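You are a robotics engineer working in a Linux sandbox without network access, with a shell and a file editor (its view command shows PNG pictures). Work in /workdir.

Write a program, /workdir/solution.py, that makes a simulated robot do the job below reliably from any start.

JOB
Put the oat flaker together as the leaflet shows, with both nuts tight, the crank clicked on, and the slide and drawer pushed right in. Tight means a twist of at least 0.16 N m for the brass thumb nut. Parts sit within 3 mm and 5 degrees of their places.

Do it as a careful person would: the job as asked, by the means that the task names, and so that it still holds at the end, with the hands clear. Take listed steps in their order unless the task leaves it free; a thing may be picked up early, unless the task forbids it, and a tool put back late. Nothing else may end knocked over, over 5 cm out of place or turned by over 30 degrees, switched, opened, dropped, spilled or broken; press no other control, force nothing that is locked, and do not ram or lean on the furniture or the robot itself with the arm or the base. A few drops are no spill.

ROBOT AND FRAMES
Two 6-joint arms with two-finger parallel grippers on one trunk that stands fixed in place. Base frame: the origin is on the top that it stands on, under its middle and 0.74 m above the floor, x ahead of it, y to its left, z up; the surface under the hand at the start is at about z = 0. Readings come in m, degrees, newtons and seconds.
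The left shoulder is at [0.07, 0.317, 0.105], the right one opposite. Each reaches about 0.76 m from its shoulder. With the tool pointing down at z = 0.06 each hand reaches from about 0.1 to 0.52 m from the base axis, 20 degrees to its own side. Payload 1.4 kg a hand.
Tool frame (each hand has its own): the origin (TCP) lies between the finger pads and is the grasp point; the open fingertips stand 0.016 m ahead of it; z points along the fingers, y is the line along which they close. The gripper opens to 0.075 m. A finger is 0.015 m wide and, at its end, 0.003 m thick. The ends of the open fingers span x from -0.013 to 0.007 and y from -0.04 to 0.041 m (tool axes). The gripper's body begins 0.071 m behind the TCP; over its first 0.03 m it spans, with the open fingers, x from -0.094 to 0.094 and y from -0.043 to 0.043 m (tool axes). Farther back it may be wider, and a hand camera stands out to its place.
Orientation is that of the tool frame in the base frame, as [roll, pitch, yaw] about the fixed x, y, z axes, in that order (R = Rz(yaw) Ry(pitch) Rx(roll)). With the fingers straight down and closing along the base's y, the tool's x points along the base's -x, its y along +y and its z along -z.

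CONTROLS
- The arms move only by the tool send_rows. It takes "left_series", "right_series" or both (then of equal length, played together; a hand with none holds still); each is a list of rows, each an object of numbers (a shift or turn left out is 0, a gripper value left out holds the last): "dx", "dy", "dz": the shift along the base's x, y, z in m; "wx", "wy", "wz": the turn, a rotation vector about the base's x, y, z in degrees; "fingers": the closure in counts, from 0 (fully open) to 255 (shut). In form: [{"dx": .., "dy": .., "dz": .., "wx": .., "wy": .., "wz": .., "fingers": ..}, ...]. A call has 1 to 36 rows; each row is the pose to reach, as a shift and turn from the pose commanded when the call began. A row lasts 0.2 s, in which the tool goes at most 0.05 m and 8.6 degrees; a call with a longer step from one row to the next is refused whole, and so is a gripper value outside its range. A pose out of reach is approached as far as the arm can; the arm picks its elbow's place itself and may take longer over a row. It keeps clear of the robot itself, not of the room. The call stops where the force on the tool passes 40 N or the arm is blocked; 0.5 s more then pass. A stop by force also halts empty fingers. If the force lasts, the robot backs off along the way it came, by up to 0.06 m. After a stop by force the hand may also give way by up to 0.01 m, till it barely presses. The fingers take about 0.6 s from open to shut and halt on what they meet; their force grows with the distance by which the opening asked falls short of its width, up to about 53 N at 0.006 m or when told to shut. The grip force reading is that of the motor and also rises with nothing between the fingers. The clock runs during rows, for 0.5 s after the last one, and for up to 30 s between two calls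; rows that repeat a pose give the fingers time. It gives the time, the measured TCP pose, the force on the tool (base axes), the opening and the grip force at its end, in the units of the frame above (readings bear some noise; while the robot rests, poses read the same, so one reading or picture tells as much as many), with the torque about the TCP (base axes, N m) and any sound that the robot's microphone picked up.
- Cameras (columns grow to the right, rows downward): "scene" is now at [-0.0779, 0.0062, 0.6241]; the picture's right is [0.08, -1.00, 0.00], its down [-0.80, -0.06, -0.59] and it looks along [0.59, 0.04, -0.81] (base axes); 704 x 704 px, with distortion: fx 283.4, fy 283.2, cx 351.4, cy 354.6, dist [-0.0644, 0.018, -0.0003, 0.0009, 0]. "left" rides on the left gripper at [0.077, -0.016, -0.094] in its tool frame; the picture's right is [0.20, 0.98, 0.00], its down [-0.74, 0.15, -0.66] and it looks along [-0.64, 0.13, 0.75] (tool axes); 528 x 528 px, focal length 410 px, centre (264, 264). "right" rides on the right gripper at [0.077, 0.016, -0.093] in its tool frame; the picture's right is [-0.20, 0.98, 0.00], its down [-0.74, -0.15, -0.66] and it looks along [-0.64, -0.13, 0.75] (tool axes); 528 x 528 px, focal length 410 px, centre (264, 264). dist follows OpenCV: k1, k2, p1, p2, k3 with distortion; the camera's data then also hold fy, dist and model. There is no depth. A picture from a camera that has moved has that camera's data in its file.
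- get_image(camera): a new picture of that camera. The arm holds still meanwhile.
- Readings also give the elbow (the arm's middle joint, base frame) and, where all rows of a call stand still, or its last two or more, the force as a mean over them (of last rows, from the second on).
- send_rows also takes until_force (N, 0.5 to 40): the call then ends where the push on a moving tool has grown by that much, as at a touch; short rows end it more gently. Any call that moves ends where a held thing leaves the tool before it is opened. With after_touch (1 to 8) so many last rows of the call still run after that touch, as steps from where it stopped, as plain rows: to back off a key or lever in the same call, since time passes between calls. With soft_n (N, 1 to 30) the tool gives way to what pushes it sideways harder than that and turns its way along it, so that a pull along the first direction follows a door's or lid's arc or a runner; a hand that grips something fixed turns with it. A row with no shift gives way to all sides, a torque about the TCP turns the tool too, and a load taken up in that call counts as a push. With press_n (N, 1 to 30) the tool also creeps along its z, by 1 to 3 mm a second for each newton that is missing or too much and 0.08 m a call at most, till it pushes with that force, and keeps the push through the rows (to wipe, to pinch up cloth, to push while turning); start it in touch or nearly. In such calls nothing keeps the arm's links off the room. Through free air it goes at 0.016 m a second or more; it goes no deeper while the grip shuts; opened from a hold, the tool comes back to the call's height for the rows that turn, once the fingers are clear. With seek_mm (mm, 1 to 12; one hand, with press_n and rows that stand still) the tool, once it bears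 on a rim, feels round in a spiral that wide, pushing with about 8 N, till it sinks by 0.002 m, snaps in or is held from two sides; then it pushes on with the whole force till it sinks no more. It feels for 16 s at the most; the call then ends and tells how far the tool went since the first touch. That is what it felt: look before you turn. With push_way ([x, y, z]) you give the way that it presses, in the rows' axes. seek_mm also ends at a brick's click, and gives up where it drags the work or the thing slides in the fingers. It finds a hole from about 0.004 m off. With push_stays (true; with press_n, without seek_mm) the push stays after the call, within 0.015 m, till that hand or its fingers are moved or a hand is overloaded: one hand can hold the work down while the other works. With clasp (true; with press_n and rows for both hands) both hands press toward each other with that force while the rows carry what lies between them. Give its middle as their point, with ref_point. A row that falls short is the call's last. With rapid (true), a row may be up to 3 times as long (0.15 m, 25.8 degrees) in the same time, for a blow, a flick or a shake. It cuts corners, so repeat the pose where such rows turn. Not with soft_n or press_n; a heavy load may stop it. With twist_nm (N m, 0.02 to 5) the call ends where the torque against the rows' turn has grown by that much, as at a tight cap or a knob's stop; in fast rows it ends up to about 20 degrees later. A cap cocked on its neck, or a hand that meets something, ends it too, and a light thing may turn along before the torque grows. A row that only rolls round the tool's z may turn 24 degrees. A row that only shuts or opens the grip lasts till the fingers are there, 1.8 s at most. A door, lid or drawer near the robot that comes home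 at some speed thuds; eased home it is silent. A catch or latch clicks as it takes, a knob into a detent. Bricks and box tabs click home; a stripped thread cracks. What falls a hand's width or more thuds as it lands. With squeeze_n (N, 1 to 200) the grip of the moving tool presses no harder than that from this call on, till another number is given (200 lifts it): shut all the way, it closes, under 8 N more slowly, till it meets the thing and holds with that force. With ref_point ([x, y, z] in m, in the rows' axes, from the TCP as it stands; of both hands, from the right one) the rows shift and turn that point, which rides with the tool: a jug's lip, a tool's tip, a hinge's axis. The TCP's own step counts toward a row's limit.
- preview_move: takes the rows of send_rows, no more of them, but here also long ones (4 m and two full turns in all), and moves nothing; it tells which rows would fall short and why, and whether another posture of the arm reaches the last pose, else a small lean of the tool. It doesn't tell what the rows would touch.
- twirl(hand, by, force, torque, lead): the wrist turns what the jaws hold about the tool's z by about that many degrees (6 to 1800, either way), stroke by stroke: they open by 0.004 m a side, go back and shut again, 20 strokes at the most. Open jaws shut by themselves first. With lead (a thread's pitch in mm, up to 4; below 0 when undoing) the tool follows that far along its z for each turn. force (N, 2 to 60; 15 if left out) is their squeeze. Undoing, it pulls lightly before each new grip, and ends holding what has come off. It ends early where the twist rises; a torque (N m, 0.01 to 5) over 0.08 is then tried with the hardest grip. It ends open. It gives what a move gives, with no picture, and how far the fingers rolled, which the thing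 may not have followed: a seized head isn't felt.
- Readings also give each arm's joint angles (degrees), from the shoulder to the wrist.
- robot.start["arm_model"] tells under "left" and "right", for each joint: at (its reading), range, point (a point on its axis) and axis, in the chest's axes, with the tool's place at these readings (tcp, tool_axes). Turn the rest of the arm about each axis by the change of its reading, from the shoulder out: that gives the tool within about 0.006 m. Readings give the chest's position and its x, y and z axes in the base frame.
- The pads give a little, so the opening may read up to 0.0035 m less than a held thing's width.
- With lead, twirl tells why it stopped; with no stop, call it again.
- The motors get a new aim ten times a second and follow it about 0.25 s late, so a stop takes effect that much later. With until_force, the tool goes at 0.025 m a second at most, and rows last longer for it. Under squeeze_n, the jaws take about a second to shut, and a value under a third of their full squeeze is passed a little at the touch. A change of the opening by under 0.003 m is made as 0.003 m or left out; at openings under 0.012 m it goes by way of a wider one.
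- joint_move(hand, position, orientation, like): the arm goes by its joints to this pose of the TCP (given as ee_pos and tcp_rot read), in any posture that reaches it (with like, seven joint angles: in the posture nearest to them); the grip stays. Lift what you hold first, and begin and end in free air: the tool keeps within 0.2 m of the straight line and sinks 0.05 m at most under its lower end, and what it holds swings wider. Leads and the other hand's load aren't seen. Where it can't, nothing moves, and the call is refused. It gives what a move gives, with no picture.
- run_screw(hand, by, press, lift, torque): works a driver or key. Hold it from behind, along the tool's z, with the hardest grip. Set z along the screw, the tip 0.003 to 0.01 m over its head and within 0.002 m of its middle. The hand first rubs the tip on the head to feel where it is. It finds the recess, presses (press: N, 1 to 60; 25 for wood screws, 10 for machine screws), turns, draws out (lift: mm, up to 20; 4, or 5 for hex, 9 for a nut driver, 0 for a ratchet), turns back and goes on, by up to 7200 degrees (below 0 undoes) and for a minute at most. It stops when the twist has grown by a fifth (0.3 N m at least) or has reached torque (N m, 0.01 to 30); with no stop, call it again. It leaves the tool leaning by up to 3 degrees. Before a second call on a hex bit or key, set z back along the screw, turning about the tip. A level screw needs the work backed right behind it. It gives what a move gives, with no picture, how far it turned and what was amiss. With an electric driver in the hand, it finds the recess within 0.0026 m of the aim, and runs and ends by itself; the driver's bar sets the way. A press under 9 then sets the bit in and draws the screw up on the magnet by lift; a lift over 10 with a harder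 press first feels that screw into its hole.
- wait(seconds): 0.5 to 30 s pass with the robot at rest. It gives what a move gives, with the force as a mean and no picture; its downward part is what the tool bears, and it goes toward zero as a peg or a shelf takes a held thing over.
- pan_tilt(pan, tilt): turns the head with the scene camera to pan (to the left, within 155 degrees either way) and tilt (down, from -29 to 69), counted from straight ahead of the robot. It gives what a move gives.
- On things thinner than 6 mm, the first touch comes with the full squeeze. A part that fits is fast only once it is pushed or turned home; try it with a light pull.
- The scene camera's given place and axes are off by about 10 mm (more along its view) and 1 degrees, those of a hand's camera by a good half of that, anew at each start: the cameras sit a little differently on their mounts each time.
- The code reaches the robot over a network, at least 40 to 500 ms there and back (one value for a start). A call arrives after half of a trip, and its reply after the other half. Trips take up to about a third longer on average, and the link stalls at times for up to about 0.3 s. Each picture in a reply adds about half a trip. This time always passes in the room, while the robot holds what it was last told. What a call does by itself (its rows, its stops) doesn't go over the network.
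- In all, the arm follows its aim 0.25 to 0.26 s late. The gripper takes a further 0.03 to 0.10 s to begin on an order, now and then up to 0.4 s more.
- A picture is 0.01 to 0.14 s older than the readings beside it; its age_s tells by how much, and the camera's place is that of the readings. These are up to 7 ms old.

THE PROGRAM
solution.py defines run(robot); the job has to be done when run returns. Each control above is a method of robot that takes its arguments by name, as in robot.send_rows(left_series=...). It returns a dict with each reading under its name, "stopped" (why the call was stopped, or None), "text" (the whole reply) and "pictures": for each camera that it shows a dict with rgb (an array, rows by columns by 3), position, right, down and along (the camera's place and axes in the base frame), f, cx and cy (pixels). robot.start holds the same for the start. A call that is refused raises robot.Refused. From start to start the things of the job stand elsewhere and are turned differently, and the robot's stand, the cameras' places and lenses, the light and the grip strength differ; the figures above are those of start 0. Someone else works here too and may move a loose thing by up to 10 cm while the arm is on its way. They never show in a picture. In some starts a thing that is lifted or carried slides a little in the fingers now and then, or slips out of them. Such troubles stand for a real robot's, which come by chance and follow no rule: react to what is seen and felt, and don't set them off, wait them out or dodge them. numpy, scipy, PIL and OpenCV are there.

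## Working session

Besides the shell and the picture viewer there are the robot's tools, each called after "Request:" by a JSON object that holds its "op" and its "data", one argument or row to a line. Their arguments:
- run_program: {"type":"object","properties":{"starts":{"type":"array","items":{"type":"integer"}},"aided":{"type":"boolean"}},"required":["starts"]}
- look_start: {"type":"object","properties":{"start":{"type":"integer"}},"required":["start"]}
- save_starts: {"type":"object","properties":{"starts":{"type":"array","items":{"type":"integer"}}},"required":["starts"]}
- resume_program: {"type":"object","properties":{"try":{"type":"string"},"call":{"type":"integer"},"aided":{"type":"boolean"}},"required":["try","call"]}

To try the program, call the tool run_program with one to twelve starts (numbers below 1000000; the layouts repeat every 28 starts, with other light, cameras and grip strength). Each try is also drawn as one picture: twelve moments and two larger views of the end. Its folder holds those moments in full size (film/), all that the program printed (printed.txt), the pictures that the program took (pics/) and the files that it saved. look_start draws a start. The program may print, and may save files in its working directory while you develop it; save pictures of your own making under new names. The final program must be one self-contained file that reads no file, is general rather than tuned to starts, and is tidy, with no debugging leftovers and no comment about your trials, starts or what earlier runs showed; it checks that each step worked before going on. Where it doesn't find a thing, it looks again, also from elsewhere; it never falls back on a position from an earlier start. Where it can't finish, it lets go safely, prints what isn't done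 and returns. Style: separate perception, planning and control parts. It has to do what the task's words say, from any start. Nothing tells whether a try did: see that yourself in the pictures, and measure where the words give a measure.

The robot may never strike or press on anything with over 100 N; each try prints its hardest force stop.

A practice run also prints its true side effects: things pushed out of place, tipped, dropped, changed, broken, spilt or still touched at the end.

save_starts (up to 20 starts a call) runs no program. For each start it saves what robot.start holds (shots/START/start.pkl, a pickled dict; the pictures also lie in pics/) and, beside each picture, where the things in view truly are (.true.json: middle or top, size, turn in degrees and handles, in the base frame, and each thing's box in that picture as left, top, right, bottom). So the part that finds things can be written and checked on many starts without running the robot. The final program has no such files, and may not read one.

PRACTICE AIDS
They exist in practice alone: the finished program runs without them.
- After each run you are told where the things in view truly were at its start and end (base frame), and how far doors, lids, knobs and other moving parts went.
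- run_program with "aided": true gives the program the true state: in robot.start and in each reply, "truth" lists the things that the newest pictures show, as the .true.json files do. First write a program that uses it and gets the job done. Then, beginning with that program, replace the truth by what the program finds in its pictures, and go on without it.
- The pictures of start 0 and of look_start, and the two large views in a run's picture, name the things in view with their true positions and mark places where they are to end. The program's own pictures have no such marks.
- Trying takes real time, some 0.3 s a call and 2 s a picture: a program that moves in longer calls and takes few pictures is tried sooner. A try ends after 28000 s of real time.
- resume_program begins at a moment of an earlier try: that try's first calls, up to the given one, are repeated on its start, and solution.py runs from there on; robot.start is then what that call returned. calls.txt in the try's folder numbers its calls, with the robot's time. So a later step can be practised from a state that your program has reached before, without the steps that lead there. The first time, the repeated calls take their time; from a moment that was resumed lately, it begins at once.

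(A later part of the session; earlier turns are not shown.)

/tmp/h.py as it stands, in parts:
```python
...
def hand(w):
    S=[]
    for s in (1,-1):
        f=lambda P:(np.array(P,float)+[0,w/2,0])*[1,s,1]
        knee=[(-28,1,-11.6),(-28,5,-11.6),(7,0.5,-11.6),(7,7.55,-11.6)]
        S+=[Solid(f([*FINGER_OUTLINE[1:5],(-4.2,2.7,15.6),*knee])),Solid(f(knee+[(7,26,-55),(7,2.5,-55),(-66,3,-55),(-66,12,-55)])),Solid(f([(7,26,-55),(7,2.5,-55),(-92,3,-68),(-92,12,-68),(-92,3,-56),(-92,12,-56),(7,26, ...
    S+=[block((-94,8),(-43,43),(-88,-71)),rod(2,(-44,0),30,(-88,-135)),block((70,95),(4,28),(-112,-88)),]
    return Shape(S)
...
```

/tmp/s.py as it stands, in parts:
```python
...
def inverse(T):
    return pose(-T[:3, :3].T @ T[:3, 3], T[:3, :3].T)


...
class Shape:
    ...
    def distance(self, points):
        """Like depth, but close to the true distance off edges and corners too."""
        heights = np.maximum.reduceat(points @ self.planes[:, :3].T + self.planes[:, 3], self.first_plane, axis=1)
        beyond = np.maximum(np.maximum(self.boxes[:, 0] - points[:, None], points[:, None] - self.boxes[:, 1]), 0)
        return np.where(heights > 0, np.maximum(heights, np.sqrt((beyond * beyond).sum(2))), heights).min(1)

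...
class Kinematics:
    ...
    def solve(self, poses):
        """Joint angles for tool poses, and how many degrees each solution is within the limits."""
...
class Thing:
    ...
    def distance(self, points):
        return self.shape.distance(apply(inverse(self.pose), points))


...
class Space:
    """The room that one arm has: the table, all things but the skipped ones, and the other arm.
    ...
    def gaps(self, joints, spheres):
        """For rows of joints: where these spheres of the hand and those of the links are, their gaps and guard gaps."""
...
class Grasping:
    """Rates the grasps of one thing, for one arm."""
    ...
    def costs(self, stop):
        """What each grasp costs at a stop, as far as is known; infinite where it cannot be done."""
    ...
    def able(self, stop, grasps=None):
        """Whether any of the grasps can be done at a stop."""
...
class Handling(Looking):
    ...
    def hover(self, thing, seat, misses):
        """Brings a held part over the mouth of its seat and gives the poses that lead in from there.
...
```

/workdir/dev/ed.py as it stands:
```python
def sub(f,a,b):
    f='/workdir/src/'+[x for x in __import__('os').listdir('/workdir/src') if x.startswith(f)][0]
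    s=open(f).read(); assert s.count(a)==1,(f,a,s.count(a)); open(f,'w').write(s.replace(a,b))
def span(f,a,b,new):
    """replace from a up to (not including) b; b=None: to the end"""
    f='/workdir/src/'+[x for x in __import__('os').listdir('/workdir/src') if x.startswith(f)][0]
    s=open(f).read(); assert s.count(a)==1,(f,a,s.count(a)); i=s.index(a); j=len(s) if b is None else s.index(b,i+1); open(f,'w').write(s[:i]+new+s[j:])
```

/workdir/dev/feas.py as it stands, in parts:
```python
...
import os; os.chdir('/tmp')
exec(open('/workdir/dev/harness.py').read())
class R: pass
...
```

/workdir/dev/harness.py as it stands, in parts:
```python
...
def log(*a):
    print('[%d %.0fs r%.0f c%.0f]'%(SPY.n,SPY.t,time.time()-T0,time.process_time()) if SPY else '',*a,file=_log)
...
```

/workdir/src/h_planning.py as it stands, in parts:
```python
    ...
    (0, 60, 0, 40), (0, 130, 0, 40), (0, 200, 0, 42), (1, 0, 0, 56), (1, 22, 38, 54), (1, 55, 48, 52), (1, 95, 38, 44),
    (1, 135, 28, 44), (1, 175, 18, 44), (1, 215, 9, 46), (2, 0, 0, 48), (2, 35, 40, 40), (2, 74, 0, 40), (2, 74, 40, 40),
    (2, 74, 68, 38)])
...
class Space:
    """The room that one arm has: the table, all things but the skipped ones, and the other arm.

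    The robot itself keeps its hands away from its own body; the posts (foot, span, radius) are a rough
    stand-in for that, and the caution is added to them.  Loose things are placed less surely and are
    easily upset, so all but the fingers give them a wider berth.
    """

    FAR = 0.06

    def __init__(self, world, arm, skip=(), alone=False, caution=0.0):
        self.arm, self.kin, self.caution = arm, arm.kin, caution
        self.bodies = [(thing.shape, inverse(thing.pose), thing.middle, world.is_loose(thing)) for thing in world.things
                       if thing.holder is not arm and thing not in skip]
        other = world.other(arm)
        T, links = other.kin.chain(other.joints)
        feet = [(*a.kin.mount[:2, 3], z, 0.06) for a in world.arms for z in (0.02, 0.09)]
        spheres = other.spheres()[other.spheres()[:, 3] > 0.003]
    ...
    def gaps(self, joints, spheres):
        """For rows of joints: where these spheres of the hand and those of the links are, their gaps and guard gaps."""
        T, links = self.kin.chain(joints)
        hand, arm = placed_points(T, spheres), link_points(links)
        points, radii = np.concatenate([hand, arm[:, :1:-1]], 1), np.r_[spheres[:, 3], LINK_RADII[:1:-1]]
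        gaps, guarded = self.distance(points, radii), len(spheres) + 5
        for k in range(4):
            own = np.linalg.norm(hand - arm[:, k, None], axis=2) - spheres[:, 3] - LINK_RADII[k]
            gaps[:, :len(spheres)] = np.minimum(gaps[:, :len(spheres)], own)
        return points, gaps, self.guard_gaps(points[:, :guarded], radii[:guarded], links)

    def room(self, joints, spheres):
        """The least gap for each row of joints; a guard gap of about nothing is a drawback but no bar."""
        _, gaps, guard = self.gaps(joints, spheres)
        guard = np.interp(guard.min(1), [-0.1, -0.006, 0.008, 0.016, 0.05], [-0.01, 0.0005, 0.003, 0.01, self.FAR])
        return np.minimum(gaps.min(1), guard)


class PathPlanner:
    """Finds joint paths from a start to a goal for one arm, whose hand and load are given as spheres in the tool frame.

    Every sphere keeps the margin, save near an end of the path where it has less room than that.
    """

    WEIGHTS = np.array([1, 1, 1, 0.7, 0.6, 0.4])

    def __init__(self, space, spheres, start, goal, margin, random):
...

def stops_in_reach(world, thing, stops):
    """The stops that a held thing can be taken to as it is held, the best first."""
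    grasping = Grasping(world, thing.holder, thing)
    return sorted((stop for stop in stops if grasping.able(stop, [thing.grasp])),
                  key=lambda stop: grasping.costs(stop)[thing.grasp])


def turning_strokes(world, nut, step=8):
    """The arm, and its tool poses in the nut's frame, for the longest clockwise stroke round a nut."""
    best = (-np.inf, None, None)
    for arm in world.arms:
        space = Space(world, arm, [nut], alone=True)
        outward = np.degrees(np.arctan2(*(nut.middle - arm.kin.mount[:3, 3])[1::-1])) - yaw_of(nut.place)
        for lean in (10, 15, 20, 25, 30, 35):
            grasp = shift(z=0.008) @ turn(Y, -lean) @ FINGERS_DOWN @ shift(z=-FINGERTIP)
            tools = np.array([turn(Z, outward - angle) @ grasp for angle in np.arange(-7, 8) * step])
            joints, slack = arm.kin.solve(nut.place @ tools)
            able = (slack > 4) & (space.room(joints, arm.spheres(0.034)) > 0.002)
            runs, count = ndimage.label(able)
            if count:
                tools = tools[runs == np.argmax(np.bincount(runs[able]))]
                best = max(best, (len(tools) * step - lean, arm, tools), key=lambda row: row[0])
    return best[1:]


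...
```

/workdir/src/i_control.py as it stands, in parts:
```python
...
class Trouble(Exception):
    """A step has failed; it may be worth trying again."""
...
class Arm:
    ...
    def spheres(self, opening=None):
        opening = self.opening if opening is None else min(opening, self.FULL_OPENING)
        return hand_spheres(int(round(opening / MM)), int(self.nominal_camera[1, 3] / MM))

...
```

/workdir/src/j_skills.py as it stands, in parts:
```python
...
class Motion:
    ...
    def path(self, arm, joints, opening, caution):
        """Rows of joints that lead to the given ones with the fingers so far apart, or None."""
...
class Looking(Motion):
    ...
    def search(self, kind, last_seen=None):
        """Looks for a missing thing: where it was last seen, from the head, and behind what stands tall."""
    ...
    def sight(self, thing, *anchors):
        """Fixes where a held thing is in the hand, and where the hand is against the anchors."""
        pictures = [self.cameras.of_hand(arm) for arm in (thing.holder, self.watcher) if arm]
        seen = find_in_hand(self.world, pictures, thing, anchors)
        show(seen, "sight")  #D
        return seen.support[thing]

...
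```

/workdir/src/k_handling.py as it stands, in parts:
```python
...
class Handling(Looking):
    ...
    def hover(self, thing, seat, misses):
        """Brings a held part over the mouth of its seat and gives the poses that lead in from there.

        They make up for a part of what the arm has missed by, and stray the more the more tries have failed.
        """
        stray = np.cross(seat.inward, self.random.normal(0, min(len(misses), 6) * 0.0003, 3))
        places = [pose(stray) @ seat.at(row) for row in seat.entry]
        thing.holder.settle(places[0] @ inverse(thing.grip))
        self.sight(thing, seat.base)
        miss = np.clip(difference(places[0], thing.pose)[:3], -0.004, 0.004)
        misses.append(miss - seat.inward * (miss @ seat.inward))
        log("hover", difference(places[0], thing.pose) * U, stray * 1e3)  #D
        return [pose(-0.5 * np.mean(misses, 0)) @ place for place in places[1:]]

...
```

```bash
cd /workdir; cat > /tmp/e.py <<'E'
import sys; sys.path.insert(0,'/workdir/dev')
from ed import *
sub('h_pl','''        gaps, guarded = self.distance(points, radii), len(spheres) + 5
''','''        gaps, guarded = self.distance(points, radii), len(spheres) + 5
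        gaps[:, len(spheres):] -= self.LINK_DOUBT
''')
sub('h_pl','    FAR = 0.06\n','    FAR, LINK_DOUBT = 0.06, 0.006\n')
span('h_pl','def stops_in_reach','def turning_strokes','''def has_room(world, thing, stop):
    """Whether the arm stays clear of everything on the route to a stop, as the thing now lies in its hand."""
    arm = thing.holder
    joints, slack = arm.kin.solve(np.array([*stop.route, stop.place]) @ inverse(thing.grip))
    return slack.min() > -2 and Space(world, arm, alone=True).gaps(joints, arm.spheres())[1].min() > -0.004


def stops_in_reach(world, thing, stops):
    """The stops that a held thing can be taken to as it is held, the best first."""
    grasping = Grasping(world, thing.holder, thing)
    return sorted((stop for stop in stops if grasping.able(stop, [thing.grasp]) and has_room(world, thing, stop)),
                  key=lambda stop: grasping.costs(stop)[thing.grasp])


''')
sub('k_','''                self.sight(thing, seat.base)
            places = self.hover(thing, seat, misses)
''','''                self.sight(thing, seat.base)
            places = self.hover(thing, seat, misses)
            if not has_room(self.world, thing, seat):
                raise Trouble("the %s has slid too far in the hand" % thing.kind.name)
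''')
E
python3 /tmp/e.py; (python3 dev/feas.py all > /tmp/feas_new2.txt 2>&1); diff <(sed 's/ [0-9]*s$//' /tmp/feas_new.txt) <(sed 's/ [0-9]*s$//' /tmp/feas_new2.txt); grep -h "fit sight" runs/062_*/log.txt | python3 -c "
import sys,re,json
for l in sys.stdin:
    m=re.search(r'fit sight (.+?) [01]\.\d\d/.* x (.*)',l); x=json.loads(m[2]); 
    big=[r for r in x[1:] if max(map(abs,r[:3]))>4 or max(map(abs,r[3:]))>4]
    if big: print(l[:200].strip())
" | head -40
```

```text
1,3c1,3
< 0 y+0.04 bu:ll bu:l bu:l bu:l sh:l lo:l gu:l gu:l cl:l cl:l nu:l nu:r cr:? ho:l sl:rl dr:rr li:r
< 1 y+0.07 bu:l bu:l bu:ll bu:r sh:l lo:l gu:l gu:l cl:l cl:? nu:l nu:l cr:rr ho:r sl:rl dr:rr li:r
< 2 y-0.04 bu:l bu:lr bu:l bu:l sh:l lo:l gu:r gu:r cl:l cl:l nu:l nu:r cr:? ho:rl sl:r dr:rl li:r
---
> 0 y+0.04 bu:ll bu:l bu:l bu:l sh:l lo:l gu:l gu:l cl:l cl:l nu:l nu:r cr:? ho:l sl:rl dr:rl li:r
> 1 y+0.07 bu:l bu:l bu:ll bu:r sh:l lo:l gu:l gu:l cl:l cl:? nu:l nu:l cr:rr ho:r sl:rl dr:rl li:r
> 2 y-0.04 bu:l bu:lr bu:l bu:l sh:l lo:l gu:r gu:r cl:l cl:l nu:l nu:r cr:? ho:rl sl:rr dr:rl li:r
5c5
< 4 y+0.11 bu:ll bu:l bu:l bu:l sh:l lo:l gu:l gu:l cl:l cl:l nu:l nu:l cr:? ho:rr sl:rl dr:r li:r
---
> 4 y+0.11 bu:ll bu:l bu:l bu:l sh:l lo:l gu:l gu:l cl:l cl:l nu:l nu:l cr:? ho:rr sl:rl dr:rl li:r
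9c9
< 8 y-0.00 bu:ll bu:r bu:l bu:l sh:l lo:l gu:l gu:l cl:l cl:? nu:r nu:r cr:rr ho:r sl:r dr:r li:r
---
> 8 y-0.00 bu:ll bu:r bu:l bu:l sh:l lo:l gu:l gu:l cl:l cl:? nu:r nu:r cr:rr ho:r sl:r dr:rl li:r
11c11
< 10 y-0.00 bu:XX bu:r bu:l bu:lr sh:l lo:l gu:l gu:l cl:l cl:? nu:l nu:r cr:rr ho:r sl:r dr:rr li:r
---
> 10 y-0.00 bu:XX bu:r bu:l bu:lr sh:l lo:l gu:l gu:l cl:l cl:? nu:l nu:r cr:rr ho:r sl:r dr:r li:r
15,18c15,18
< 14 y+0.01 bu:l bu:r bu:l bu:l sh:l lo:l gu:l gu:l cl:l cl:l nu:l nu:r cr:? ho:r sl:r dr:rr li:r
< 15 y-0.00 bu:rl bu:lr bu:r bu:? sh:l lo:l gu:l gu:l cl:l cl:? nu:l nu:r cr:rr ho:r sl:r dr:rr li:r
< 16 y+0.01 bu:ll bu:lr bu:r bu:l sh:l lo:l gu:l gu:l cl:l cl:? nu:l nu:r cr:rr ho:r sl:r dr:rr li:r
< 17 y+0.01 bu:l bu:lr bu:l bu:l sh:l lo:l gu:l gu:l cl:l cl:l nu:l nu:r cr:? ho:rl sl:r dr:r li:r
---
> 14 y+0.01 bu:l bu:r bu:l bu:l sh:l lo:l gu:l gu:l cl:l cl:l nu:l nu:r cr:? ho:r sl:r dr:r li:r
> 15 y-0.00 bu:rl bu:lr bu:r bu:? sh:l lo:l gu:l gu:l cl:l cl:? nu:l nu:r cr:rr ho:r sl:r dr:rl li:r
> 16 y+0.01 bu:ll bu:lr bu:r bu:l sh:l lo:l gu:l gu:l cl:l cl:? nu:l nu:r cr:rr ho:r sl:r dr:r li:r
> 17 y+0.01 bu:l bu:lr bu:l bu:l sh:l lo:l gu:l gu:l cl:l cl:l nu:l nu:r cr:? ho:rl sl:rl dr:r li:r
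22c22
< 21 y-0.00 bu:rl bu:r bu:l bu:? sh:l lo:l gu:l gu:l cl:l cl:l nu:l nu:r cr:rr ho:r sl:r dr:rr li:r
---
> 21 y-0.00 bu:rl bu:r bu:l bu:? sh:l lo:l gu:l gu:l cl:l cl:l nu:l nu:r cr:rr ho:r sl:rl dr:r li:r
24c24
< 23 y+0.05 bu:l bu:l bu:? bu:? sh:l lo:l gu:l gu:l cl:? cl:? nu:l nu:r cr:rr ho:r sl:r dr:rr li:r
---
> 23 y+0.05 bu:l bu:l bu:? bu:? sh:l lo:l gu:l gu:l cl:? cl:? nu:l nu:r cr:rr ho:r sl:rl dr:rl li:r
26,27c26,27
< 25 y+0.05 bu:ll bu:r bu:l bu:? sh:l lo:l gu:l gu:l cl:l cl:l nu:l nu:r cr:rr ho:rl sl:r dr:rr li:r
< 26 y+0.01 bu:l bu:rr bu:l bu:l sh:l lo:l gu:l gu:l cl:l cl:l nu:l nu:r cr:? ho:r sl:r dr:rr li:r
---
> 25 y+0.05 bu:ll bu:r bu:l bu:? sh:l lo:l gu:l gu:l cl:l cl:l nu:l nu:r cr:rr ho:rl sl:rl dr:rl li:r
> 26 y+0.01 bu:l bu:rr bu:l bu:l sh:l lo:l gu:l gu:l cl:l cl:l nu:l nu:r cr:? ho:r sl:r dr:r li:r
[657 1267s r1365 c66]   fit sight hopper 0.65/666 x [[-0.0, 0.0, 0.0, 0.0, 0.0, -0.0], [-1.2, -0.8, -4.0, -5.3, -0.8, 2.7]]
[958 1654s r1805 c125]   fit sight drawer 0.75/160 x [[-0.0, -0.0, 0.0, 0.0, 0.0, 0.0], [5.5, 0.4, -13.6, 0.7, -0.1, 0.2]]
[818 1281s r1442 c109]   fit sight hopper 0.68/498 x [[0.0, 0.0, 0.0, 0.0, 0.0, 0.0], [-1.4, -0.4, -4.3, -3.5, -1.0, 2.8]]
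[680 1462s r1562 c84]   fit sight hopper 0.63/119 x [[0.0, -0.0, -0.0, 0.0, -0.0, -0.0], [0.4, -0.0, -9.6, 0.4, -0.6, -0.9]]
[217 368s r432 c69]   fit sight hopper 0.63/376 x [[0.0, 0.0, -0.0, 0.0, -0.0, 0.0], [-2.4, 1.2, -4.2, 4.3, -0.4, -2.6]]
[693 1176s r1318 c104]   fit sight crank 0.78/156 frame 0.85/147 x [[-0.5, -0.9, -0.0, -0.1, 0.2, -0.0], [4.2, 0.2, -4.3, 0.9, 1.5, 0.6]]
[664 1070s r1203 c65]   fit sight hopper 0.38/297 x [[-0.0, 0.0, -0.0, -0.0, -0.0, 0.0], [-5.0, 0.8, -4.6, 4.6, 0.6, -4.9]]
[313 459s r535 c53]   fit sight guard 0.70/147 frame 0.77/302 x [[-0.5, 0.1, 0.0, 0.1, 0.0, -0.1], [3.7, -0.6, 7.0, 0.3, -0.4, -0.7]]
[725 1256s r1388 c81]   fit sight hopper 0.71/348 x [[-0.0, 0.0, -0.0, 0.0, -0.0, 0.0], [5.6, 0.9, 0.9, -0.1, 2.4, 1.7]]
[736 1268s r1406 c83]   fit sight hopper 0.81/796 frame 0.68/305 x [[-0.1, -0.2, -0.1, -0.0, 0.1, -0.1], [0.2, 4.6, -0.4, 0.9, 0.4, 0.9], [-0.1, -0.0, 0.1, -0.2, -0.1, 0.0]]
[276 407s r476 c43]   fit sight guard 0.82/146 frame 0.83/421 x [[-0.6, -0.5, -0.1, 0.2, -0.0, 0.0], [-1.0, 0.3, -4.6, 0.1, 0.0, 0.1]]
[661 1208s r1294 c70]   fit sight crank 0.74/154 x [[0.0, 0.0, -0.0, -0.0, -0.0, -0.0], [1.5, -0.5, -2.1, -0.0, 6.5, -0.1]]
[356 586s r663 c65]   fit sight guard 0.80/132 frame 0.80/308 x [[-0.3, -0.2, 0.4, -0.0, -0.0, 0.1], [2.1, -0.3, -4.9, -0.2, -0.2, 0.0]]
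```

```bash
cd /workdir; cat src/g_perception.py
```

```text
# =====================================================================================
# Perception: where the things and the hands are
# =====================================================================================

HAND_SPREADS = np.array([0.002, 0.002, 0.002, 0.4, 0.4, 0.4])
ON_TABLE = np.array([0.01, 0.01, 0.0001, 0.05, 0.05, 10])
AS_GRASPED = np.array([0.0005, 0.0001, 0.0005, 0.12, 0.15, 0.12])
IN_HAND = np.array([0.004, 0.0005, 0.004, 0.7, 6, 0.7])
ANYHOW = np.array([0.004, 0.004, 0.004, 5, 5, 5])


def hiding_shapes(world, picture, thing):
    """The other things, in the camera's frame, that may stand in front of a thing."""
    back = inverse(picture.pose)
    target = apply(back, thing.middle)
    found = []
    for other in world.things:
        middle = apply(back, other.middle)
        along = np.clip(middle @ target / (target @ target), 0, 1)
        if other is not thing and not other.shape.clear and other.kind.name != "obstacle" \
                and norm(middle - along * target) < other.shape.radius + along * thing.shape.radius:
            found.append((other.shape, back @ other.pose, 0.0))
    return found


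class Adjustment:
    """Fits things, and the hands that carry them and the cameras, to pictures taken at rest.

    free maps each thing that may be out of place to its spreads: in the base's axes, or in the tool's
    if it is held.  The anchors are taken as they are.  The search for the things begins at the given steps.
    """

    def __init__(self, world, pictures, free, anchors=(), reaches=(16, 6, 4, 3, 2, 2), steps=0.0, hands=HAND_SPREADS):
        self.free, self.things = list(free), list(free) + list(anchors)
        carriers = [picture.arm for picture in pictures] + [thing.holder for thing in free]
        self.arms = [arm for arm in world.arms if arm in carriers]
        self.tools = {arm: displaced(arm.pose, -arm.correction) for arm in self.arms}
        self.before = {thing: (thing.grip if thing.holder else thing.place, thing.middle) for thing in free}
        pairs = [(picture, thing, hiding_shapes(world, picture, thing)) for thing in self.things for picture in pictures]

        def layout(x):
            self._unpack(x)
            eyes = {p: inverse(self.hands[p.arm] @ p.arm.camera if p.arm else p.pose) for p in pictures}
            return [(p, thing.shape, eyes[p] @ self.poses.get(thing, thing.place), others) for p, thing, others in pairs]

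        start = np.concatenate([arm.correction for arm in self.arms] + [np.zeros(6 * len(free)) + steps])
        self.fit = Fit(layout, np.concatenate([hands] * len(self.arms) + list(free.values())), start, reaches)
        counts = np.reshape(self.fit.counts, (len(self.things), -1))
        supports = np.reshape(self.fit.supports, counts.shape)
        self.count = dict(zip(self.things, counts.sum(1)))
        self.support = dict(zip(self.things, (supports * counts).sum(1) / np.maximum(counts.sum(1), 1e-6)))

    def _unpack(self, x):
        steps = x.reshape(-1, 6)
        self.corrections = dict(zip(self.arms, steps))
        self.hands = {arm: displaced(self.tools[arm], step) for arm, step in self.corrections.items()}
        self.poses, self.grips = {}, {}
        for thing, step in zip(self.free, steps[len(self.arms):]):
            T, middle = self.before[thing]
            if thing.holder:
                self.grips[thing] = displaced(np.eye(4), step) @ T
                self.poses[thing] = self.hands[thing.holder] @ self.grips[thing]
            else:
                self.poses[thing] = displaced(pose(middle), step) @ pose(-middle) @ T

    def merit(self, thing):
        """How many more of a thing's edge points were found than chance would give."""
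        return (self.support[thing] - 0.25) * self.count[thing]

    def rank(self, thing):
        """A thing's support, marked down where little of it shows."""
        return self.support[thing] * self.count[thing] / (self.count[thing] + 40)

    def moved(self, thing):
        return apply(self.poses[thing], thing.shape.middle) - self.before[thing][1]

    def accept(self):
        for arm, step in self.corrections.items():
            arm.correction = step.copy()
        for thing in self.free:
            if thing.holder:
                thing.grip = self.grips[thing]
            else:
                thing.place = self.poses[thing]
        return self


def align(world, picture, *anchors):
    """Fixes where a hand is from its picture of things whose places are known, the largest of them first."""
    arm, base = picture.arm, anchors[0]
    fits = [Adjustment(world, [picture], {}, anchors, (20, 8, 4, 3, 2, 2))]
    if fits[0].support[base] < 0.55:
        steps = np.random.default_rng(0).normal(0, [0.002] * 3 + [1] * 3, (40, 6))
        guesses = [inverse(displaced(arm.pose, step) @ arm.camera) @ base.pose for step in steps]
        for _, T in slide_search(picture, base.shape, guesses, 24, 6, hiding_shapes(world, picture, base), 3):
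            arm.correction = difference(fits[0].tools[arm], base.pose @ inverse(arm.camera @ T))
            fits.append(Adjustment(world, [picture], {}, anchors, (8, 6, 4, 3, 2, 2)))
    best = max(fits, key=lambda fit: fit.merit(base))
    best.accept()
    picture.pose = arm.pose @ arm.camera
    if best.support[base] < 0.6 or len(anchors) > 1: show(best, "align")  #D


def spun(thing, yaw, offset=(0, 0, 0)):
    """A thing's pose after a turn about the upright through its middle, and a shift."""
    return pose(thing.middle + offset) @ turn(Z, yaw) @ pose(-thing.middle) @ thing.place


def table_guesses(world, picture, thing, yaws, reach, keep=4):
    """Poses on the table, within the reach of where a thing is believed to lie, that suit the picture."""
    eye, back, height = picture.pose[:3, 3], inverse(picture.pose), thing.middle[2]
    distance = norm(thing.middle - eye)
    away = unit((thing.middle - eye) * [1, 1, 0])
    step = 4 * distance ** 2 / (picture.f * thing.shape.radius)
    steps = np.arange(-(reach // step), reach // step + 1) * step
    guesses = [back @ spun(thing, yaw, away * d) for yaw in yaws for d in steps]
    window = min(reach * picture.f / distance + 8, 150)
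    found = []
    for _, T in slide_search(picture, thing.shape, guesses, window, 5, hiding_shapes(world, picture, thing), 4 * keep):
        T = picture.pose @ T
        ray = apply(T, thing.shape.middle) - eye
        spot = eye + ray * (height - eye[2]) / min(ray[2], -1e-3)
        place = spun(thing, yaw_of(T @ inverse(thing.place)), spot - thing.middle)
        new = all(norm(difference(place, other) * [1, 1, 1, 0, 0, 0.0004]) > 0.003 for other in found)
        if new and not world.taken(spot, thing):
            found.append(place)
    return found[:keep]


def find_on_table(world, picture, thing, reach, most=180):
    """The best fit of a thing on the table, near where it is believed to lie and turned by so much at the most; or None."""
    believed, middle, guesses, trials = thing.place, thing.middle, [], []
    for thing.place in [thing.kind.at(middle, 0, lying) for lying in thing.kind.lying] if thing.tumbled else [believed]:
        guesses += table_guesses(world, picture, thing, thing.kind.yaws(thing.place, min(7.5, most), most), reach)
    for thing.place in guesses:
        trials.append(Adjustment(world, [picture], {thing: ON_TABLE}, reaches=(12, 9, 6, 4, 3, 2, 2)))
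    thing.place = believed
    if thing.tumbled: log("trials", thing.kind.name, [(int(np.argmax([t.poses[thing][2, :3] @ T[2, :3] for T in thing.kind.lying])), round(t.support[thing], 2), round(t.count[thing]), round(float(((t.fit.x[:6] / HAND_SPREADS) ** 2).sum()))) for t in sorted(trials, key=lambda t: -t.merit(thing))[:6]])  #D
    return max(trials, key=lambda trial: trial.merit(thing), default=None)


def find_again(world, picture, thing):
    """The best fit of a thing on the table whose pose is known to within some millimetres."""
    fits = [Adjustment(world, [picture], {thing: ON_TABLE / 4}, reaches=(24, 10, 5, 3, 2, 2)),
            find_on_table(world, picture, thing, 0.01, 5)]
    return max(filter(None, fits), key=lambda fit: fit.rank(thing) - 8 * norm(fit.moved(thing)))


def slips(picture, thing, spreads):
    """Steps by which a held thing may have drooped under its weight, or slid as its hand's picture suggests."""
    camera, middle = thing.holder.camera, apply(thing.grip, thing.shape.middle)
    droop = np.r_[0, 0, 0, 100 * np.cross(middle, -thing.holder.pose[2, :3])]
    steps = np.random.default_rng(0).normal(0, spreads, (250, 6))
    guesses = [inverse(camera) @ displaced(np.eye(4), step) @ thing.grip for step in steps]
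    slid = [camera @ T @ inverse(thing.grip) for _, T in slide_search(picture, thing.shape, guesses, 14, 6, keep=3)]
    return [droop * part for part in (0.5, 1, 1.5) if norm(droop) > 2] + [difference(np.eye(4), T) for T in slid]


def find_in_hand(world, pictures, thing, anchors=()):
    """Fits a held thing, which stays as it was grasped unless the pictures clearly show otherwise."""
    thing.grip = thing.grasped
    spreads = IN_HAND + 40 * abs(apply(thing.grip, thing.shape.middle)[1]) * np.r_[0, 0, 0, 1, 0, 1]
    unmoved = Adjustment(world, pictures, {thing: AS_GRASPED}, anchors)
    fits = [Adjustment(world, pictures, {thing: spreads}, anchors, (24, 12, 8, 6, 4, 3, 2, 2))]
    if max(unmoved.support[thing], fits[0].support[thing]) < 0.6:
        fits += [Adjustment(world, pictures, {thing: spreads}, anchors, (12, 8, 6, 4, 3, 2, 2), step)
                 for step in slips(pictures[0], thing, spreads)]
    moved = max(fits, key=lambda fit: fit.merit(thing))
    if moved.merit(thing) < unmoved.merit(thing) + 0.1 * unmoved.count[thing]:
        return unmoved.accept()
    thing.grasped = moved.grips[thing]
    return moved.accept()


def find_in_seat(world, pictures, thing, seat):
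    """The best fit of a part that was let go somewhere on the way into its seat."""
    believed, trials = thing.place, []
    for thing.place in seat.guesses(believed):
        trials.append(Adjustment(world, pictures, {thing: ANYHOW / 4}, [seat.base], (10, 6, 4, 3, 2, 2)))
        if trials[-1].support[thing] > 0.72:
            break
    thing.place = believed
    return max(trials, key=lambda trial: trial.merit(thing))


def slot_darkness(world, picture, hopper, end):
    """How much darker than the wall above and below it is where the slot would be at one end; None if hidden."""
    points = MM * np.array([((HOPPER_FRONT + 0.1) * end, y, np.mean(MOUTH) + dz)
                            for dz in np.arange(-9, 10) for y in range(-20, 21, 4)])
    T = inverse(picture.pose) @ hopper.pose
    seen = apply(T, points)
    pixels = picture.project(seen)
    shown = picture.inside(pixels) & (-end * T[:3, 0] @ unit(seen[0]) > 0.3)
    for shape, place, grow in picture.blockers + hiding_shapes(world, picture, hopper) + [(hopper.shape, T, 0.0)]:
        shown &= ~shape.hides(inverse(place)[:3, 3], apply(inverse(place), seen), grow)
    columns = shown.reshape(19, -1).all(0)
    if columns.sum() < 4:
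        return None
    profile = np.median(picture.sample(pixels).mean(2).reshape(19, -1)[:, columns], axis=1)
    return 1 - profile[6:13].min() / min(profile[:3].mean(), profile[-3:].mean())


def find_anyhow(picture, shape, T, spreads, window, count=60):
    """The best fit of a shape that is about at T in the camera's frame: its support and its pose."""
    random = np.random.default_rng(0)
    guesses = [nudged(T, random.normal(0, spreads) * (k > 0), shape.middle) for k in range(count)]
    best = (0.0, T)
    for _, guess in slide_search(picture, shape, guesses, window, 6, keep=4):
        fit = Fit(lambda x: [(picture, shape, nudged(guess, x, shape.middle), ())], spreads, reaches=(8, 6, 4, 3, 2, 2))
        best = max(best, (fit.supports[0], fit.items[0][2]), key=lambda pair: pair[0])
        if best[0] > 0.7:
            break
    return best


def camera_on_hand(arm, picture):
    """Where the camera sits on the hand, found from the outline of the fingers; and how well that fits."""
    picture.blockers = []
    outline, T = outline_shape(arm.opening / MM), inverse(arm.nominal_camera)
    spreads = np.array([0.004, 0.004, 0.008, 0.5, 0.5, 0.5])
    guesses = [pose(step) @ T for step in np.random.default_rng(0).normal(0, 1.3 * spreads[:3], (300, 3))]
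    fits = [Fit(lambda x: [(picture, outline, displaced(np.eye(4), x) @ T, ())], spreads,
                np.r_[(guess @ inverse(T))[:3, 3], 0, 0, 0], (12, 8, 5, 3, 2))
            for _, guess in slide_search(picture, outline, guesses, 8, 6)]
    best = max(fits, key=lambda fit: fit.supports[0])
    return best.supports[0], inverse(best.items[0][2])


class Calibration:
    """Finds the frame's place and the errors of both arms from sightings of the frame."""

    NOISE = np.array([0.0005] * 3 + [0.12] * 3)
    FRAME_SPREADS = np.array([0.03, 0.03, 3.0])

    def __init__(self, world):
        self.world, self.first_guess = world, world.frame.place
        self.sightings = {arm: [] for arm in world.arms}
        self._adopt(np.zeros(3 + 2 * len(Kinematics.ERROR_SPREADS)))

    def add(self, arm, frame_in_camera):
        self.sightings[arm].append((arm.joints, inverse(arm.camera @ frame_in_camera)))
        self._adopt(least_squares(self._misfit, self.x, loss="soft_l1", f_scale=2.0, max_nfev=8).x)

    def _adopt(self, x):
        self.x, (self.world.frame.place, models) = x, self._models(x)
        for arm, model in zip(self.world.arms, models):
            arm.kin = model

    def _models(self, x):
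        dx, dy, yaw = x[:3] * self.FRAME_SPREADS
        errors = Kinematics.USUAL_ERRORS + x[3:].reshape(2, -1) * Kinematics.ERROR_SPREADS
        return (shift(dx, dy) @ self.first_guess @ turn(Z, yaw),
                [Kinematics(arm.nominal.description, e) for arm, e in zip(self.world.arms, errors)])

    def _misfit(self, x):
        frame, models = self._models(x)
        rows = [x]
        for arm, model in zip(self.world.arms, models):
            if self.sightings[arm]:
                joints, tools = map(np.array, zip(*self.sightings[arm]))
                expected, seen = model.chain(joints)[0], frame @ tools
                turned = Rotation.from_matrix(seen[:, :3, :3] @ expected[:, :3, :3].transpose(0, 2, 1))
                miss = np.c_[seen[:, :3, 3] - expected[:, :3, 3], turned.as_rotvec(degrees=True)]
                rows.append((miss / self.NOISE).ravel())
        return np.concatenate(rows)


class Cameras:
    """Takes the pictures, and tells each one where it was taken from and which hands are in the way."""

    def __init__(self, robot, world):
        self.robot, self.world = robot, world
        self.head_error = np.eye(4)

    def of_head(self, pan=0):
        self.robot.pan_tilt(pan=pan, tilt=54)
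        picture = Picture(self.robot.get_image(camera="scene")["pictures"]["scene"])
        picture.pose = picture.pose @ self.head_error
        return self._with_hands(picture)

    def align_head(self, picture):
        """Learns from the frame how the head's camera sits."""
        frame, spreads = self.world.frame, np.array([0.002, 0.002, 0.004, 0.25, 0.25, 0.25])
        believed = inverse(picture.pose) @ frame.place
        support, seen = find_anyhow(picture, FRAME, believed, 2 * spreads, 25, 10)
        if support < 0.5:
            return
        fit = Fit(lambda x: [(picture, FRAME, displaced(np.eye(4), x) @ believed, ())], spreads,
                  difference(np.eye(4), seen @ inverse(believed)))
        self.head_error = inverse(displaced(np.eye(4), fit.x))

    def of_hand(self, arm):
        picture = Picture(self.robot.get_image(camera=arm.side)["pictures"][arm.side])
        arm.read_pose = picture.pose @ inverse(arm.nominal_camera)
        picture.arm, picture.pose = arm, arm.pose @ arm.camera
        return self._with_hands(picture)

    def _with_hands(self, picture):
        picture.blockers = [(hand_shape(int(round(arm.opening / MM))), inverse(picture.pose) @ arm.pose,
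                             0.001 if arm is picture.arm else 0.002) for arm in self.world.arms]
        return picture
```

```bash
cd /workdir; python3 dev/feas.py drawer,slide 0,8,10,14,15,16,21,23,26; sed -i 's/LINK_DOUBT = 0.06, 0.006/LINK_DOUBT = 0.06, 0.000/' src/h_planning.py; echo; python3 dev/feas.py drawer,slide 0,8,10,14,15,16,21,23,26;  sed -i 's/LINK_DOUBT = 0.06, 0.000/LINK_DOUBT = 0.06, 0.006/' src/h_planning.py; python3 - <<'E'
exec(open('/workdir/dev/off.py').read())
k=KINDS['drawer']; last=None
for i,(g,w,c) in enumerate(zip(k.grasps,k.widths,k.costs)):
    key=(round(w*1e3,1),c//2*2,tuple((g[:3,1]).round().__abs__()),np.sign(g[1,3].round(2)) if abs(g[1,1])>.9 else g[0,3]>.04)
    if key!=last and i<200: print(i,key)
    last=key
E
```

```text
   slide [('right', 15, [0.0, 0.0, -1.0], [0.0, 0.0, -1.0]), ('left', 8, [0.2, -0.5, -0.9], [0.5, -0.0, -0.9])]
   drawer [('right', 5, [0.1, -0.2, -1.0], [-0.2, 0.0, -1.0]), ('left', 61, [0.0, -0.9, -0.5], [-0.0, -0.9, -0.5])]
0 y+0.04 sl:rl dr:rl 3s
   slide [('right', 8, [0.5, -0.1, -0.9], [0.5, 0.0, -0.9])]
   drawer [('right', 77, [0.0, 0.0, -1.0], [0.0, 0.0, -1.0]), ('left', 145, [-0.0, -0.5, -0.9], [0.5, 0.0, -0.9])]
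8 y-0.00 sl:r dr:rl 2s
   slide [('right', 8, [0.5, 0.2, -0.9], [0.5, -0.0, -0.9])]
   drawer [('right', 145, [0.4, 0.3, -0.9], [0.5, -0.0, -0.9])]
10 y-0.00 sl:r dr:r 2s
   slide [('right', 8, [0.1, -0.5, -0.9], [0.5, -0.0, -0.9])]
   drawer [('right', 177, [-0.6, -0.4, -0.7], [0.2, 0.7, -0.7])]
14 y+0.01 sl:r dr:r 2s
   slide [('right', 8, [0.4, 0.3, -0.9], [0.5, 0.0, -0.9])]
   drawer [('right', 35, [0.1, -0.2, -1.0], [0.0, 0.2, -1.0]), ('left', 145, [-0.0, -0.5, -0.9], [0.5, 0.0, -0.9])]
15 y-0.00 sl:r dr:rl 2s
   slide [('right', 11, [-0.3, 0.2, -0.9], [0.3, 0.0, -0.9])]
   drawer [('right', 145, [0.5, -0.1, -0.9], [0.5, 0.0, -0.9])]
16 y+0.01 sl:r dr:r 2s
   slide [('right', 15, [0.0, 0.0, -1.0], [0.0, 0.0, -1.0]), ('left', 8, [0.2, -0.5, -0.9], [0.5, -0.0, -0.9])]
   drawer [('right', 145, [0.5, 0.2, -0.9], [0.5, -0.0, -0.9])]
21 y-0.00 sl:rl dr:r 2s
   slide [('right', 14, [0.0, 0.0, -1.0], [0.0, 0.0, -1.0]), ('left', 8, [0.5, -0.2, -0.9], [0.5, -0.0, -0.9])]
   drawer [('right', 33, [0.0, 0.0, -1.0], [0.0, 0.0, -1.0]), ('left', 61, [0.0, -0.9, -0.5], [-0.0, -0.9, -0.5])]
23 y+0.05 sl:rl dr:rl 2s
   slide [('right', 6, [0.6, 0.1, -0.8], [0.6, -0.0, -0.8])]
   drawer [('right', 145, [0.4, 0.2, -0.9], [0.5, -0.0, -0.9])]
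26 y+0.01 sl:r dr:r 2s

   slide [('right', 15, [0.0, 0.0, -1.0], [0.0, 0.0, -1.0]), ('left', 8, [0.2, -0.5, -0.9], [0.5, -0.0, -0.9])]
   drawer [('right', 35, [0.1, -0.2, -1.0], [0.1, 0.2, -1.0]), ('right', 95, [0.8, -0.3, -0.5], [0.0, 0.9, -0.5])]
0 y+0.04 sl:rl dr:rr 2s
   slide [('right', 8, [0.5, -0.1, -0.9], [0.5, 0.0, -0.9])]
   drawer [('right', 95, [0.6, 0.6, -0.5], [-0.0, 0.9, -0.5])]
8 y-0.00 sl:r dr:r 1s
   slide [('right', 8, [0.5, 0.2, -0.9], [0.5, -0.0, -0.9])]
   drawer [('right', 3, [0.0, 0.0, -1.0], [0.0, 0.0, -1.0]), ('right', 95, [0.3, 0.8, -0.5], [0.0, 0.9, -0.5])]
10 y-0.00 sl:r dr:rr 2s
   slide [('right', 8, [0.1, -0.5, -0.9], [0.5, -0.0, -0.9])]
   drawer [('right', 77, [0.0, 0.0, -1.0], [0.0, 0.0, -1.0]), ('right', 95, [0.3, 0.8, -0.5], [0.0, 0.9, -0.5])]
14 y+0.01 sl:r dr:rr 2s
   slide [('right', 8, [0.4, 0.3, -0.9], [0.5, 0.0, -0.9])]
   drawer [('right', 5, [0.1, -0.2, -1.0], [0.1, 0.1, -1.0]), ('right', 95, [0.6, -0.6, -0.5], [-0.0, 0.9, -0.5])]
15 y-0.00 sl:r dr:rr 2s
   slide [('right', 11, [-0.3, 0.2, -0.9], [0.3, 0.0, -0.9])]
   drawer [('right', 3, [0.0, 0.0, -1.0], [0.0, 0.0, -1.0]), ('right', 95, [0.8, -0.3, -0.5], [-0.0, 0.9, -0.5])]
16 y+0.01 sl:r dr:rr 2s
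   slide [('right', 11, [-0.3, -0.1, -0.9], [0.3, -0.0, -0.9])]
   drawer [('right', 3, [0.0, 0.0, -1.0], [0.0, 0.0, -1.0]), ('right', 95, [0.9, -0.0, -0.5], [0.0, 0.9, -0.5])]
21 y-0.00 sl:r dr:rr 2s
   slide [('right', 6, [0.6, 0.1, -0.8], [0.6, -0.0, -0.8])]
   drawer [('right', 3, [0.0, 0.0, -1.0], [0.0, 0.0, -1.0]), ('right', 95, [0.8, 0.3, -0.5], [0.0, 0.9, -0.5])]
23 y+0.05 sl:r dr:rr 2s
   slide [('right', 6, [0.6, 0.1, -0.8], [0.6, -0.0, -0.8])]
   drawer [('right', 3, [0.0, 0.0, -1.0], [0.0, 0.0, -1.0]), ('right', 95, [0.3, 0.8, -0.5], [0.0, 0.9, -0.5])]
26 y+0.01 sl:r dr:rr 2s
0 (np.float64(4.7), np.float64(0.0), (np.float64(0.0), np.float64(1.0), np.float64(0.0)), np.float64(1.0))
30 (np.float64(4.7), np.float64(0.0), (np.float64(0.0), np.float64(1.0), np.float64(0.0)), np.float64(-1.0))
60 (np.float64(11.5), np.float64(0.0), (np.float64(1.0), np.float64(0.0), np.float64(0.0)), np.False_)
61 (np.float64(11.5), np.float64(2.0), (np.float64(1.0), np.float64(0.0), np.float64(0.0)), np.False_)
62 (np.float64(11.5), np.float64(0.0), (np.float64(1.0), np.float64(0.0), np.float64(0.0)), np.False_)
63 (np.float64(11.5), np.float64(2.0), (np.float64(1.0), np.float64(0.0), np.float64(0.0)), np.False_)
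64 (np.float64(11.5), np.float64(0.0), (np.float64(1.0), np.float64(0.0), np.float64(0.0)), np.False_)
65 (np.float64(11.5), np.float64(2.0), (np.float64(1.0), np.float64(0.0), np.float64(0.0)), np.False_)
66 (np.float64(11.5), np.float64(0.0), (np.float64(1.0), np.float64(0.0), np.float64(0.0)), np.False_)
67 (np.float64(11.5), np.float64(2.0), (np.float64(1.0), np.float64(0.0), np.float64(0.0)), np.False_)
68 (np.float64(11.5), np.float64(0.0), (np.float64(1.0), np.float64(0.0), np.float64(0.0)), np.False_)
70 (np.float64(11.5), np.float64(2.0), (np.float64(1.0), np.float64(0.0), np.float64(0.0)), np.False_)
72 (np.float64(11.5), np.float64(0.0), (np.float64(1.0), np.float64(0.0), np.float64(0.0)), np.False_)
74 (np.float64(11.5), np.float64(2.0), (np.float64(1.0), np.float64(0.0), np.float64(0.0)), np.False_)
76 (np.float64(11.5), np.float64(0.0), (np.float64(1.0), np.float64(0.0), np.float64(0.0)), np.False_)
78 (np.float64(11.5), np.float64(2.0), (np.float64(1.0), np.float64(0.0), np.float64(0.0)), np.False_)
80 (np.float64(11.5), np.float64(0.0), (np.float64(1.0), np.float64(0.0), np.float64(0.0)), np.False_)
82 (np.float64(11.5), np.float64(2.0), (np.float64(1.0), np.float64(0.0), np.float64(0.0)), np.False_)
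84 (np.float64(11.5), np.float64(0.0), (np.float64(1.0), np.float64(0.0), np.float64(0.0)), np.False_)
86 (np.float64(11.5), np.float64(2.0), (np.float64(1.0), np.float64(0.0), np.float64(0.0)), np.False_)
88 (np.float64(11.5), np.float64(0.0), (np.float64(1.0), np.float64(0.0), np.float64(0.0)), np.False_)
89 (np.float64(11.5), np.float64(2.0), (np.float64(1.0), np.float64(0.0), np.float64(0.0)), np.False_)
90 (np.float64(11.5), np.float64(0.0), (np.float64(1.0), np.float64(0.0), np.float64(0.0)), np.False_)
91 (np.float64(11.5), np.float64(2.0), (np.float64(1.0), np.float64(0.0), np.float64(0.0)), np.False_)
92 (np.float64(11.5), np.float64(0.0), (np.float64(1.0), np.float64(0.0), np.float64(0.0)), np.False_)
93 (np.float64(11.5), np.float64(2.0), (np.float64(1.0), np.float64(0.0), np.float64(0.0)), np.False_)
94 (np.float64(11.5), np.float64(0.0), (np.float64(1.0), np.float64(0.0), np.float64(0.0)), np.False_)
95 (np.float64(11.5), np.float64(2.0), (np.float64(1.0), np.float64(0.0), np.float64(0.0)), np.False_)
96 (np.float64(4.7), np.float64(0.0), (np.float64(1.0), np.float64(0.0), np.float64(0.0)), np.True_)
97 (np.float64(4.7), np.float64(2.0), (np.float64(1.0), np.float64(0.0), np.float64(0.0)), np.True_)
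98 (np.float64(4.7), np.float64(0.0), (np.float64(1.0), np.float64(0.0), np.float64(0.0)), np.True_)
99 (np.float64(4.7), np.float64(2.0), (np.float64(1.0), np.float64(0.0), np.float64(0.0)), np.True_)
100 (np.float64(4.7), np.float64(0.0), (np.float64(1.0), np.float64(0.0), np.float64(0.0)), np.True_)
101 (np.float64(4.7), np.float64(2.0), (np.float64(1.0), np.float64(0.0), np.float64(0.0)), np.True_)
102 (np.float64(4.7), np.float64(0.0), (np.float64(1.0), np.float64(0.0), np.float64(0.0)), np.True_)
103 (np.float64(4.7), np.float64(2.0), (np.float64(1.0), np.float64(0.0), np.float64(0.0)), np.True_)
104 (np.float64(4.7), np.float64(0.0), (np.float64(1.0), np.float64(0.0), np.float64(0.0)), np.True_)
106 (np.float64(4.7), np.float64(2.0), (np.float64(1.0), np.float64(0.0), np.float64(0.0)), np.True_)
108 (np.float64(4.7), np.float64(0.0), (np.float64(1.0), np.float64(0.0), np.float64(0.0)), np.True_)
110 (np.float64(4.7), np.float64(2.0), (np.float64(1.0), np.float64(0.0), np.float64(0.0)), np.True_)
112 (np.float64(4.7), np.float64(0.0), (np.float64(1.0), np.float64(0.0), np.float64(0.0)), np.True_)
114 (np.float64(4.7), np.float64(2.0), (np.float64(1.0), np.float64(0.0), np.float64(0.0)), np.True_)
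116 (np.float64(4.7), np.float64(0.0), (np.float64(1.0), np.float64(0.0), np.float64(0.0)), np.True_)
118 (np.float64(4.7), np.float64(2.0), (np.float64(1.0), np.float64(0.0), np.float64(0.0)), np.True_)
120 (np.float64(4.7), np.float64(0.0), (np.float64(1.0), np.float64(0.0), np.float64(0.0)), np.True_)
122 (np.float64(4.7), np.float64(2.0), (np.float64(1.0), np.float64(0.0), np.float64(0.0)), np.True_)
124 (np.float64(4.7), np.float64(0.0), (np.float64(1.0), np.float64(0.0), np.float64(0.0)), np.True_)
125 (np.float64(4.7), np.float64(2.0), (np.float64(1.0), np.float64(0.0), np.float64(0.0)), np.True_)
126 (np.float64(4.7), np.float64(0.0), (np.float64(1.0), np.float64(0.0), np.float64(0.0)), np.True_)
127 (np.float64(4.7), np.float64(2.0), (np.float64(1.0), np.float64(0.0), np.float64(0.0)), np.True_)
128 (np.float64(4.7), np.float64(0.0), (np.float64(1.0), np.float64(0.0), np.float64(0.0)), np.True_)
129 (np.float64(4.7), np.float64(2.0), (np.float64(1.0), np.float64(0.0), np.float64(0.0)), np.True_)
130 (np.float64(4.7), np.float64(0.0), (np.float64(1.0), np.float64(0.0), np.float64(0.0)), np.True_)
131 (np.float64(4.7), np.float64(2.0), (np.float64(1.0), np.float64(0.0), np.float64(0.0)), np.True_)
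132 (np.float64(22.0), np.float64(40.0), (np.float64(0.0), np.float64(1.0), np.float64(0.0)), np.float64(0.0))
164 (np.float64(22.0), np.float64(40.0), (np.float64(0.0), np.float64(1.0), np.float64(1.0)), np.False_)
178 (np.float64(22.0), np.float64(40.0), (np.float64(0.0), np.float64(0.0), np.float64(1.0)), np.False_)
```

```bash
cd /workdir; cat > /tmp/e.py <<'E'
import sys; sys.path.insert(0,'/workdir/dev')
from ed import *
sub('h_pl','''        gaps[:, len(spheres):] -= self.LINK_DOUBT
''','')
sub('h_pl','    FAR, LINK_DOUBT = 0.06, 0.006\n','    FAR = 0.06\n')
sub('h_pl','(1, 135, 28, 44), (1, 175, 18, 44), (1, 215, 9, 46), (2, 0, 0, 48)','(1, 135, 28, 46), (1, 175, 18, 48), (1, 215, 9, 52), (2, 0, 0, 50)')
span('h_pl','        """The least gap for each row of joints;','class PathPlanner','''        """The least gap for each row of joints.  The links' small gaps count less; a guard gap of about nothing is no bar."""
        _, gaps, guard = self.gaps(joints, spheres)
        guard = np.interp(guard.min(1), [-0.1, -0.006, 0.008, 0.016, 0.05], [-0.01, 0.0005, 0.003, 0.01, self.FAR])
        links = np.interp(gaps[:, len(spheres):].min(1), [0.001, 0.009, 0.025, self.FAR], [0.0005, 0.003, 0.025, self.FAR])
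        return np.min([gaps.min(1), guard, links], axis=0)


''')
span('h_pl','    return slack.min() > -2 and Space','def stops_in_reach','''    log("has_room", thing.kind.name, "%.1f %.1f" % (slack.min(), 1e3 * Space(world, arm, alone=True).gaps(joints, arm.spheres())[1].min()))  #D
    return slack.min() > -5 and Space(world, arm, alone=True).gaps(joints, arm.spheres())[1].min() > -0.004


''')
E
python3 /tmp/e.py; (python3 dev/feas.py all > /tmp/feas_new2.txt 2>&1); diff <(sed 's/ [0-9]*s$//' /tmp/feas_new.txt) <(sed 's/ [0-9]*s$//' /tmp/feas_new2.txt) | grep '^[<>]' | sort -k2,2n -s | cut -c1-130; grep -h "moves drawer" runs/0{56,57,60,62}_*/log.txt | grep -o "('[a-z]*', [0-9]*" | awk '{print $2}' | sort -n | uniq -c | tr '\n' ' '
```

```text
< 21 y-0.00 bu:rl bu:r bu:l bu:? sh:l lo:l gu:l gu:l cl:l cl:l nu:l nu:r cr:rr ho:r sl:r dr:rr li:r
> 21 y-0.00 bu:rl bu:r bu:l bu:? sh:l lo:l gu:l gu:l cl:l cl:l nu:l nu:r cr:rr ho:r sl:rl dr:rr li:r
< 23 y+0.05 bu:l bu:l bu:? bu:? sh:l lo:l gu:l gu:l cl:? cl:? nu:l nu:r cr:rr ho:r sl:r dr:rr li:r
> 23 y+0.05 bu:l bu:l bu:? bu:? sh:l lo:l gu:l gu:l cl:? cl:? nu:l nu:r cr:rr ho:r sl:rl dr:rr li:r
< 25 y+0.05 bu:ll bu:r bu:l bu:? sh:l lo:l gu:l gu:l cl:l cl:l nu:l nu:r cr:rr ho:rl sl:r dr:rr li:r
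> 25 y+0.05 bu:ll bu:r bu:l bu:? sh:l lo:l gu:l gu:l cl:l cl:l nu:l nu:r cr:rr ho:rl sl:rl dr:rr li:r
      3 3       2 5       1 15       1 32       2 33       2 35      13 61       5 69       5 73       4 75       1 77       2 80       1 94      15 95       1 210 grep: runs/056_*/log.txt: No such file or directory
```

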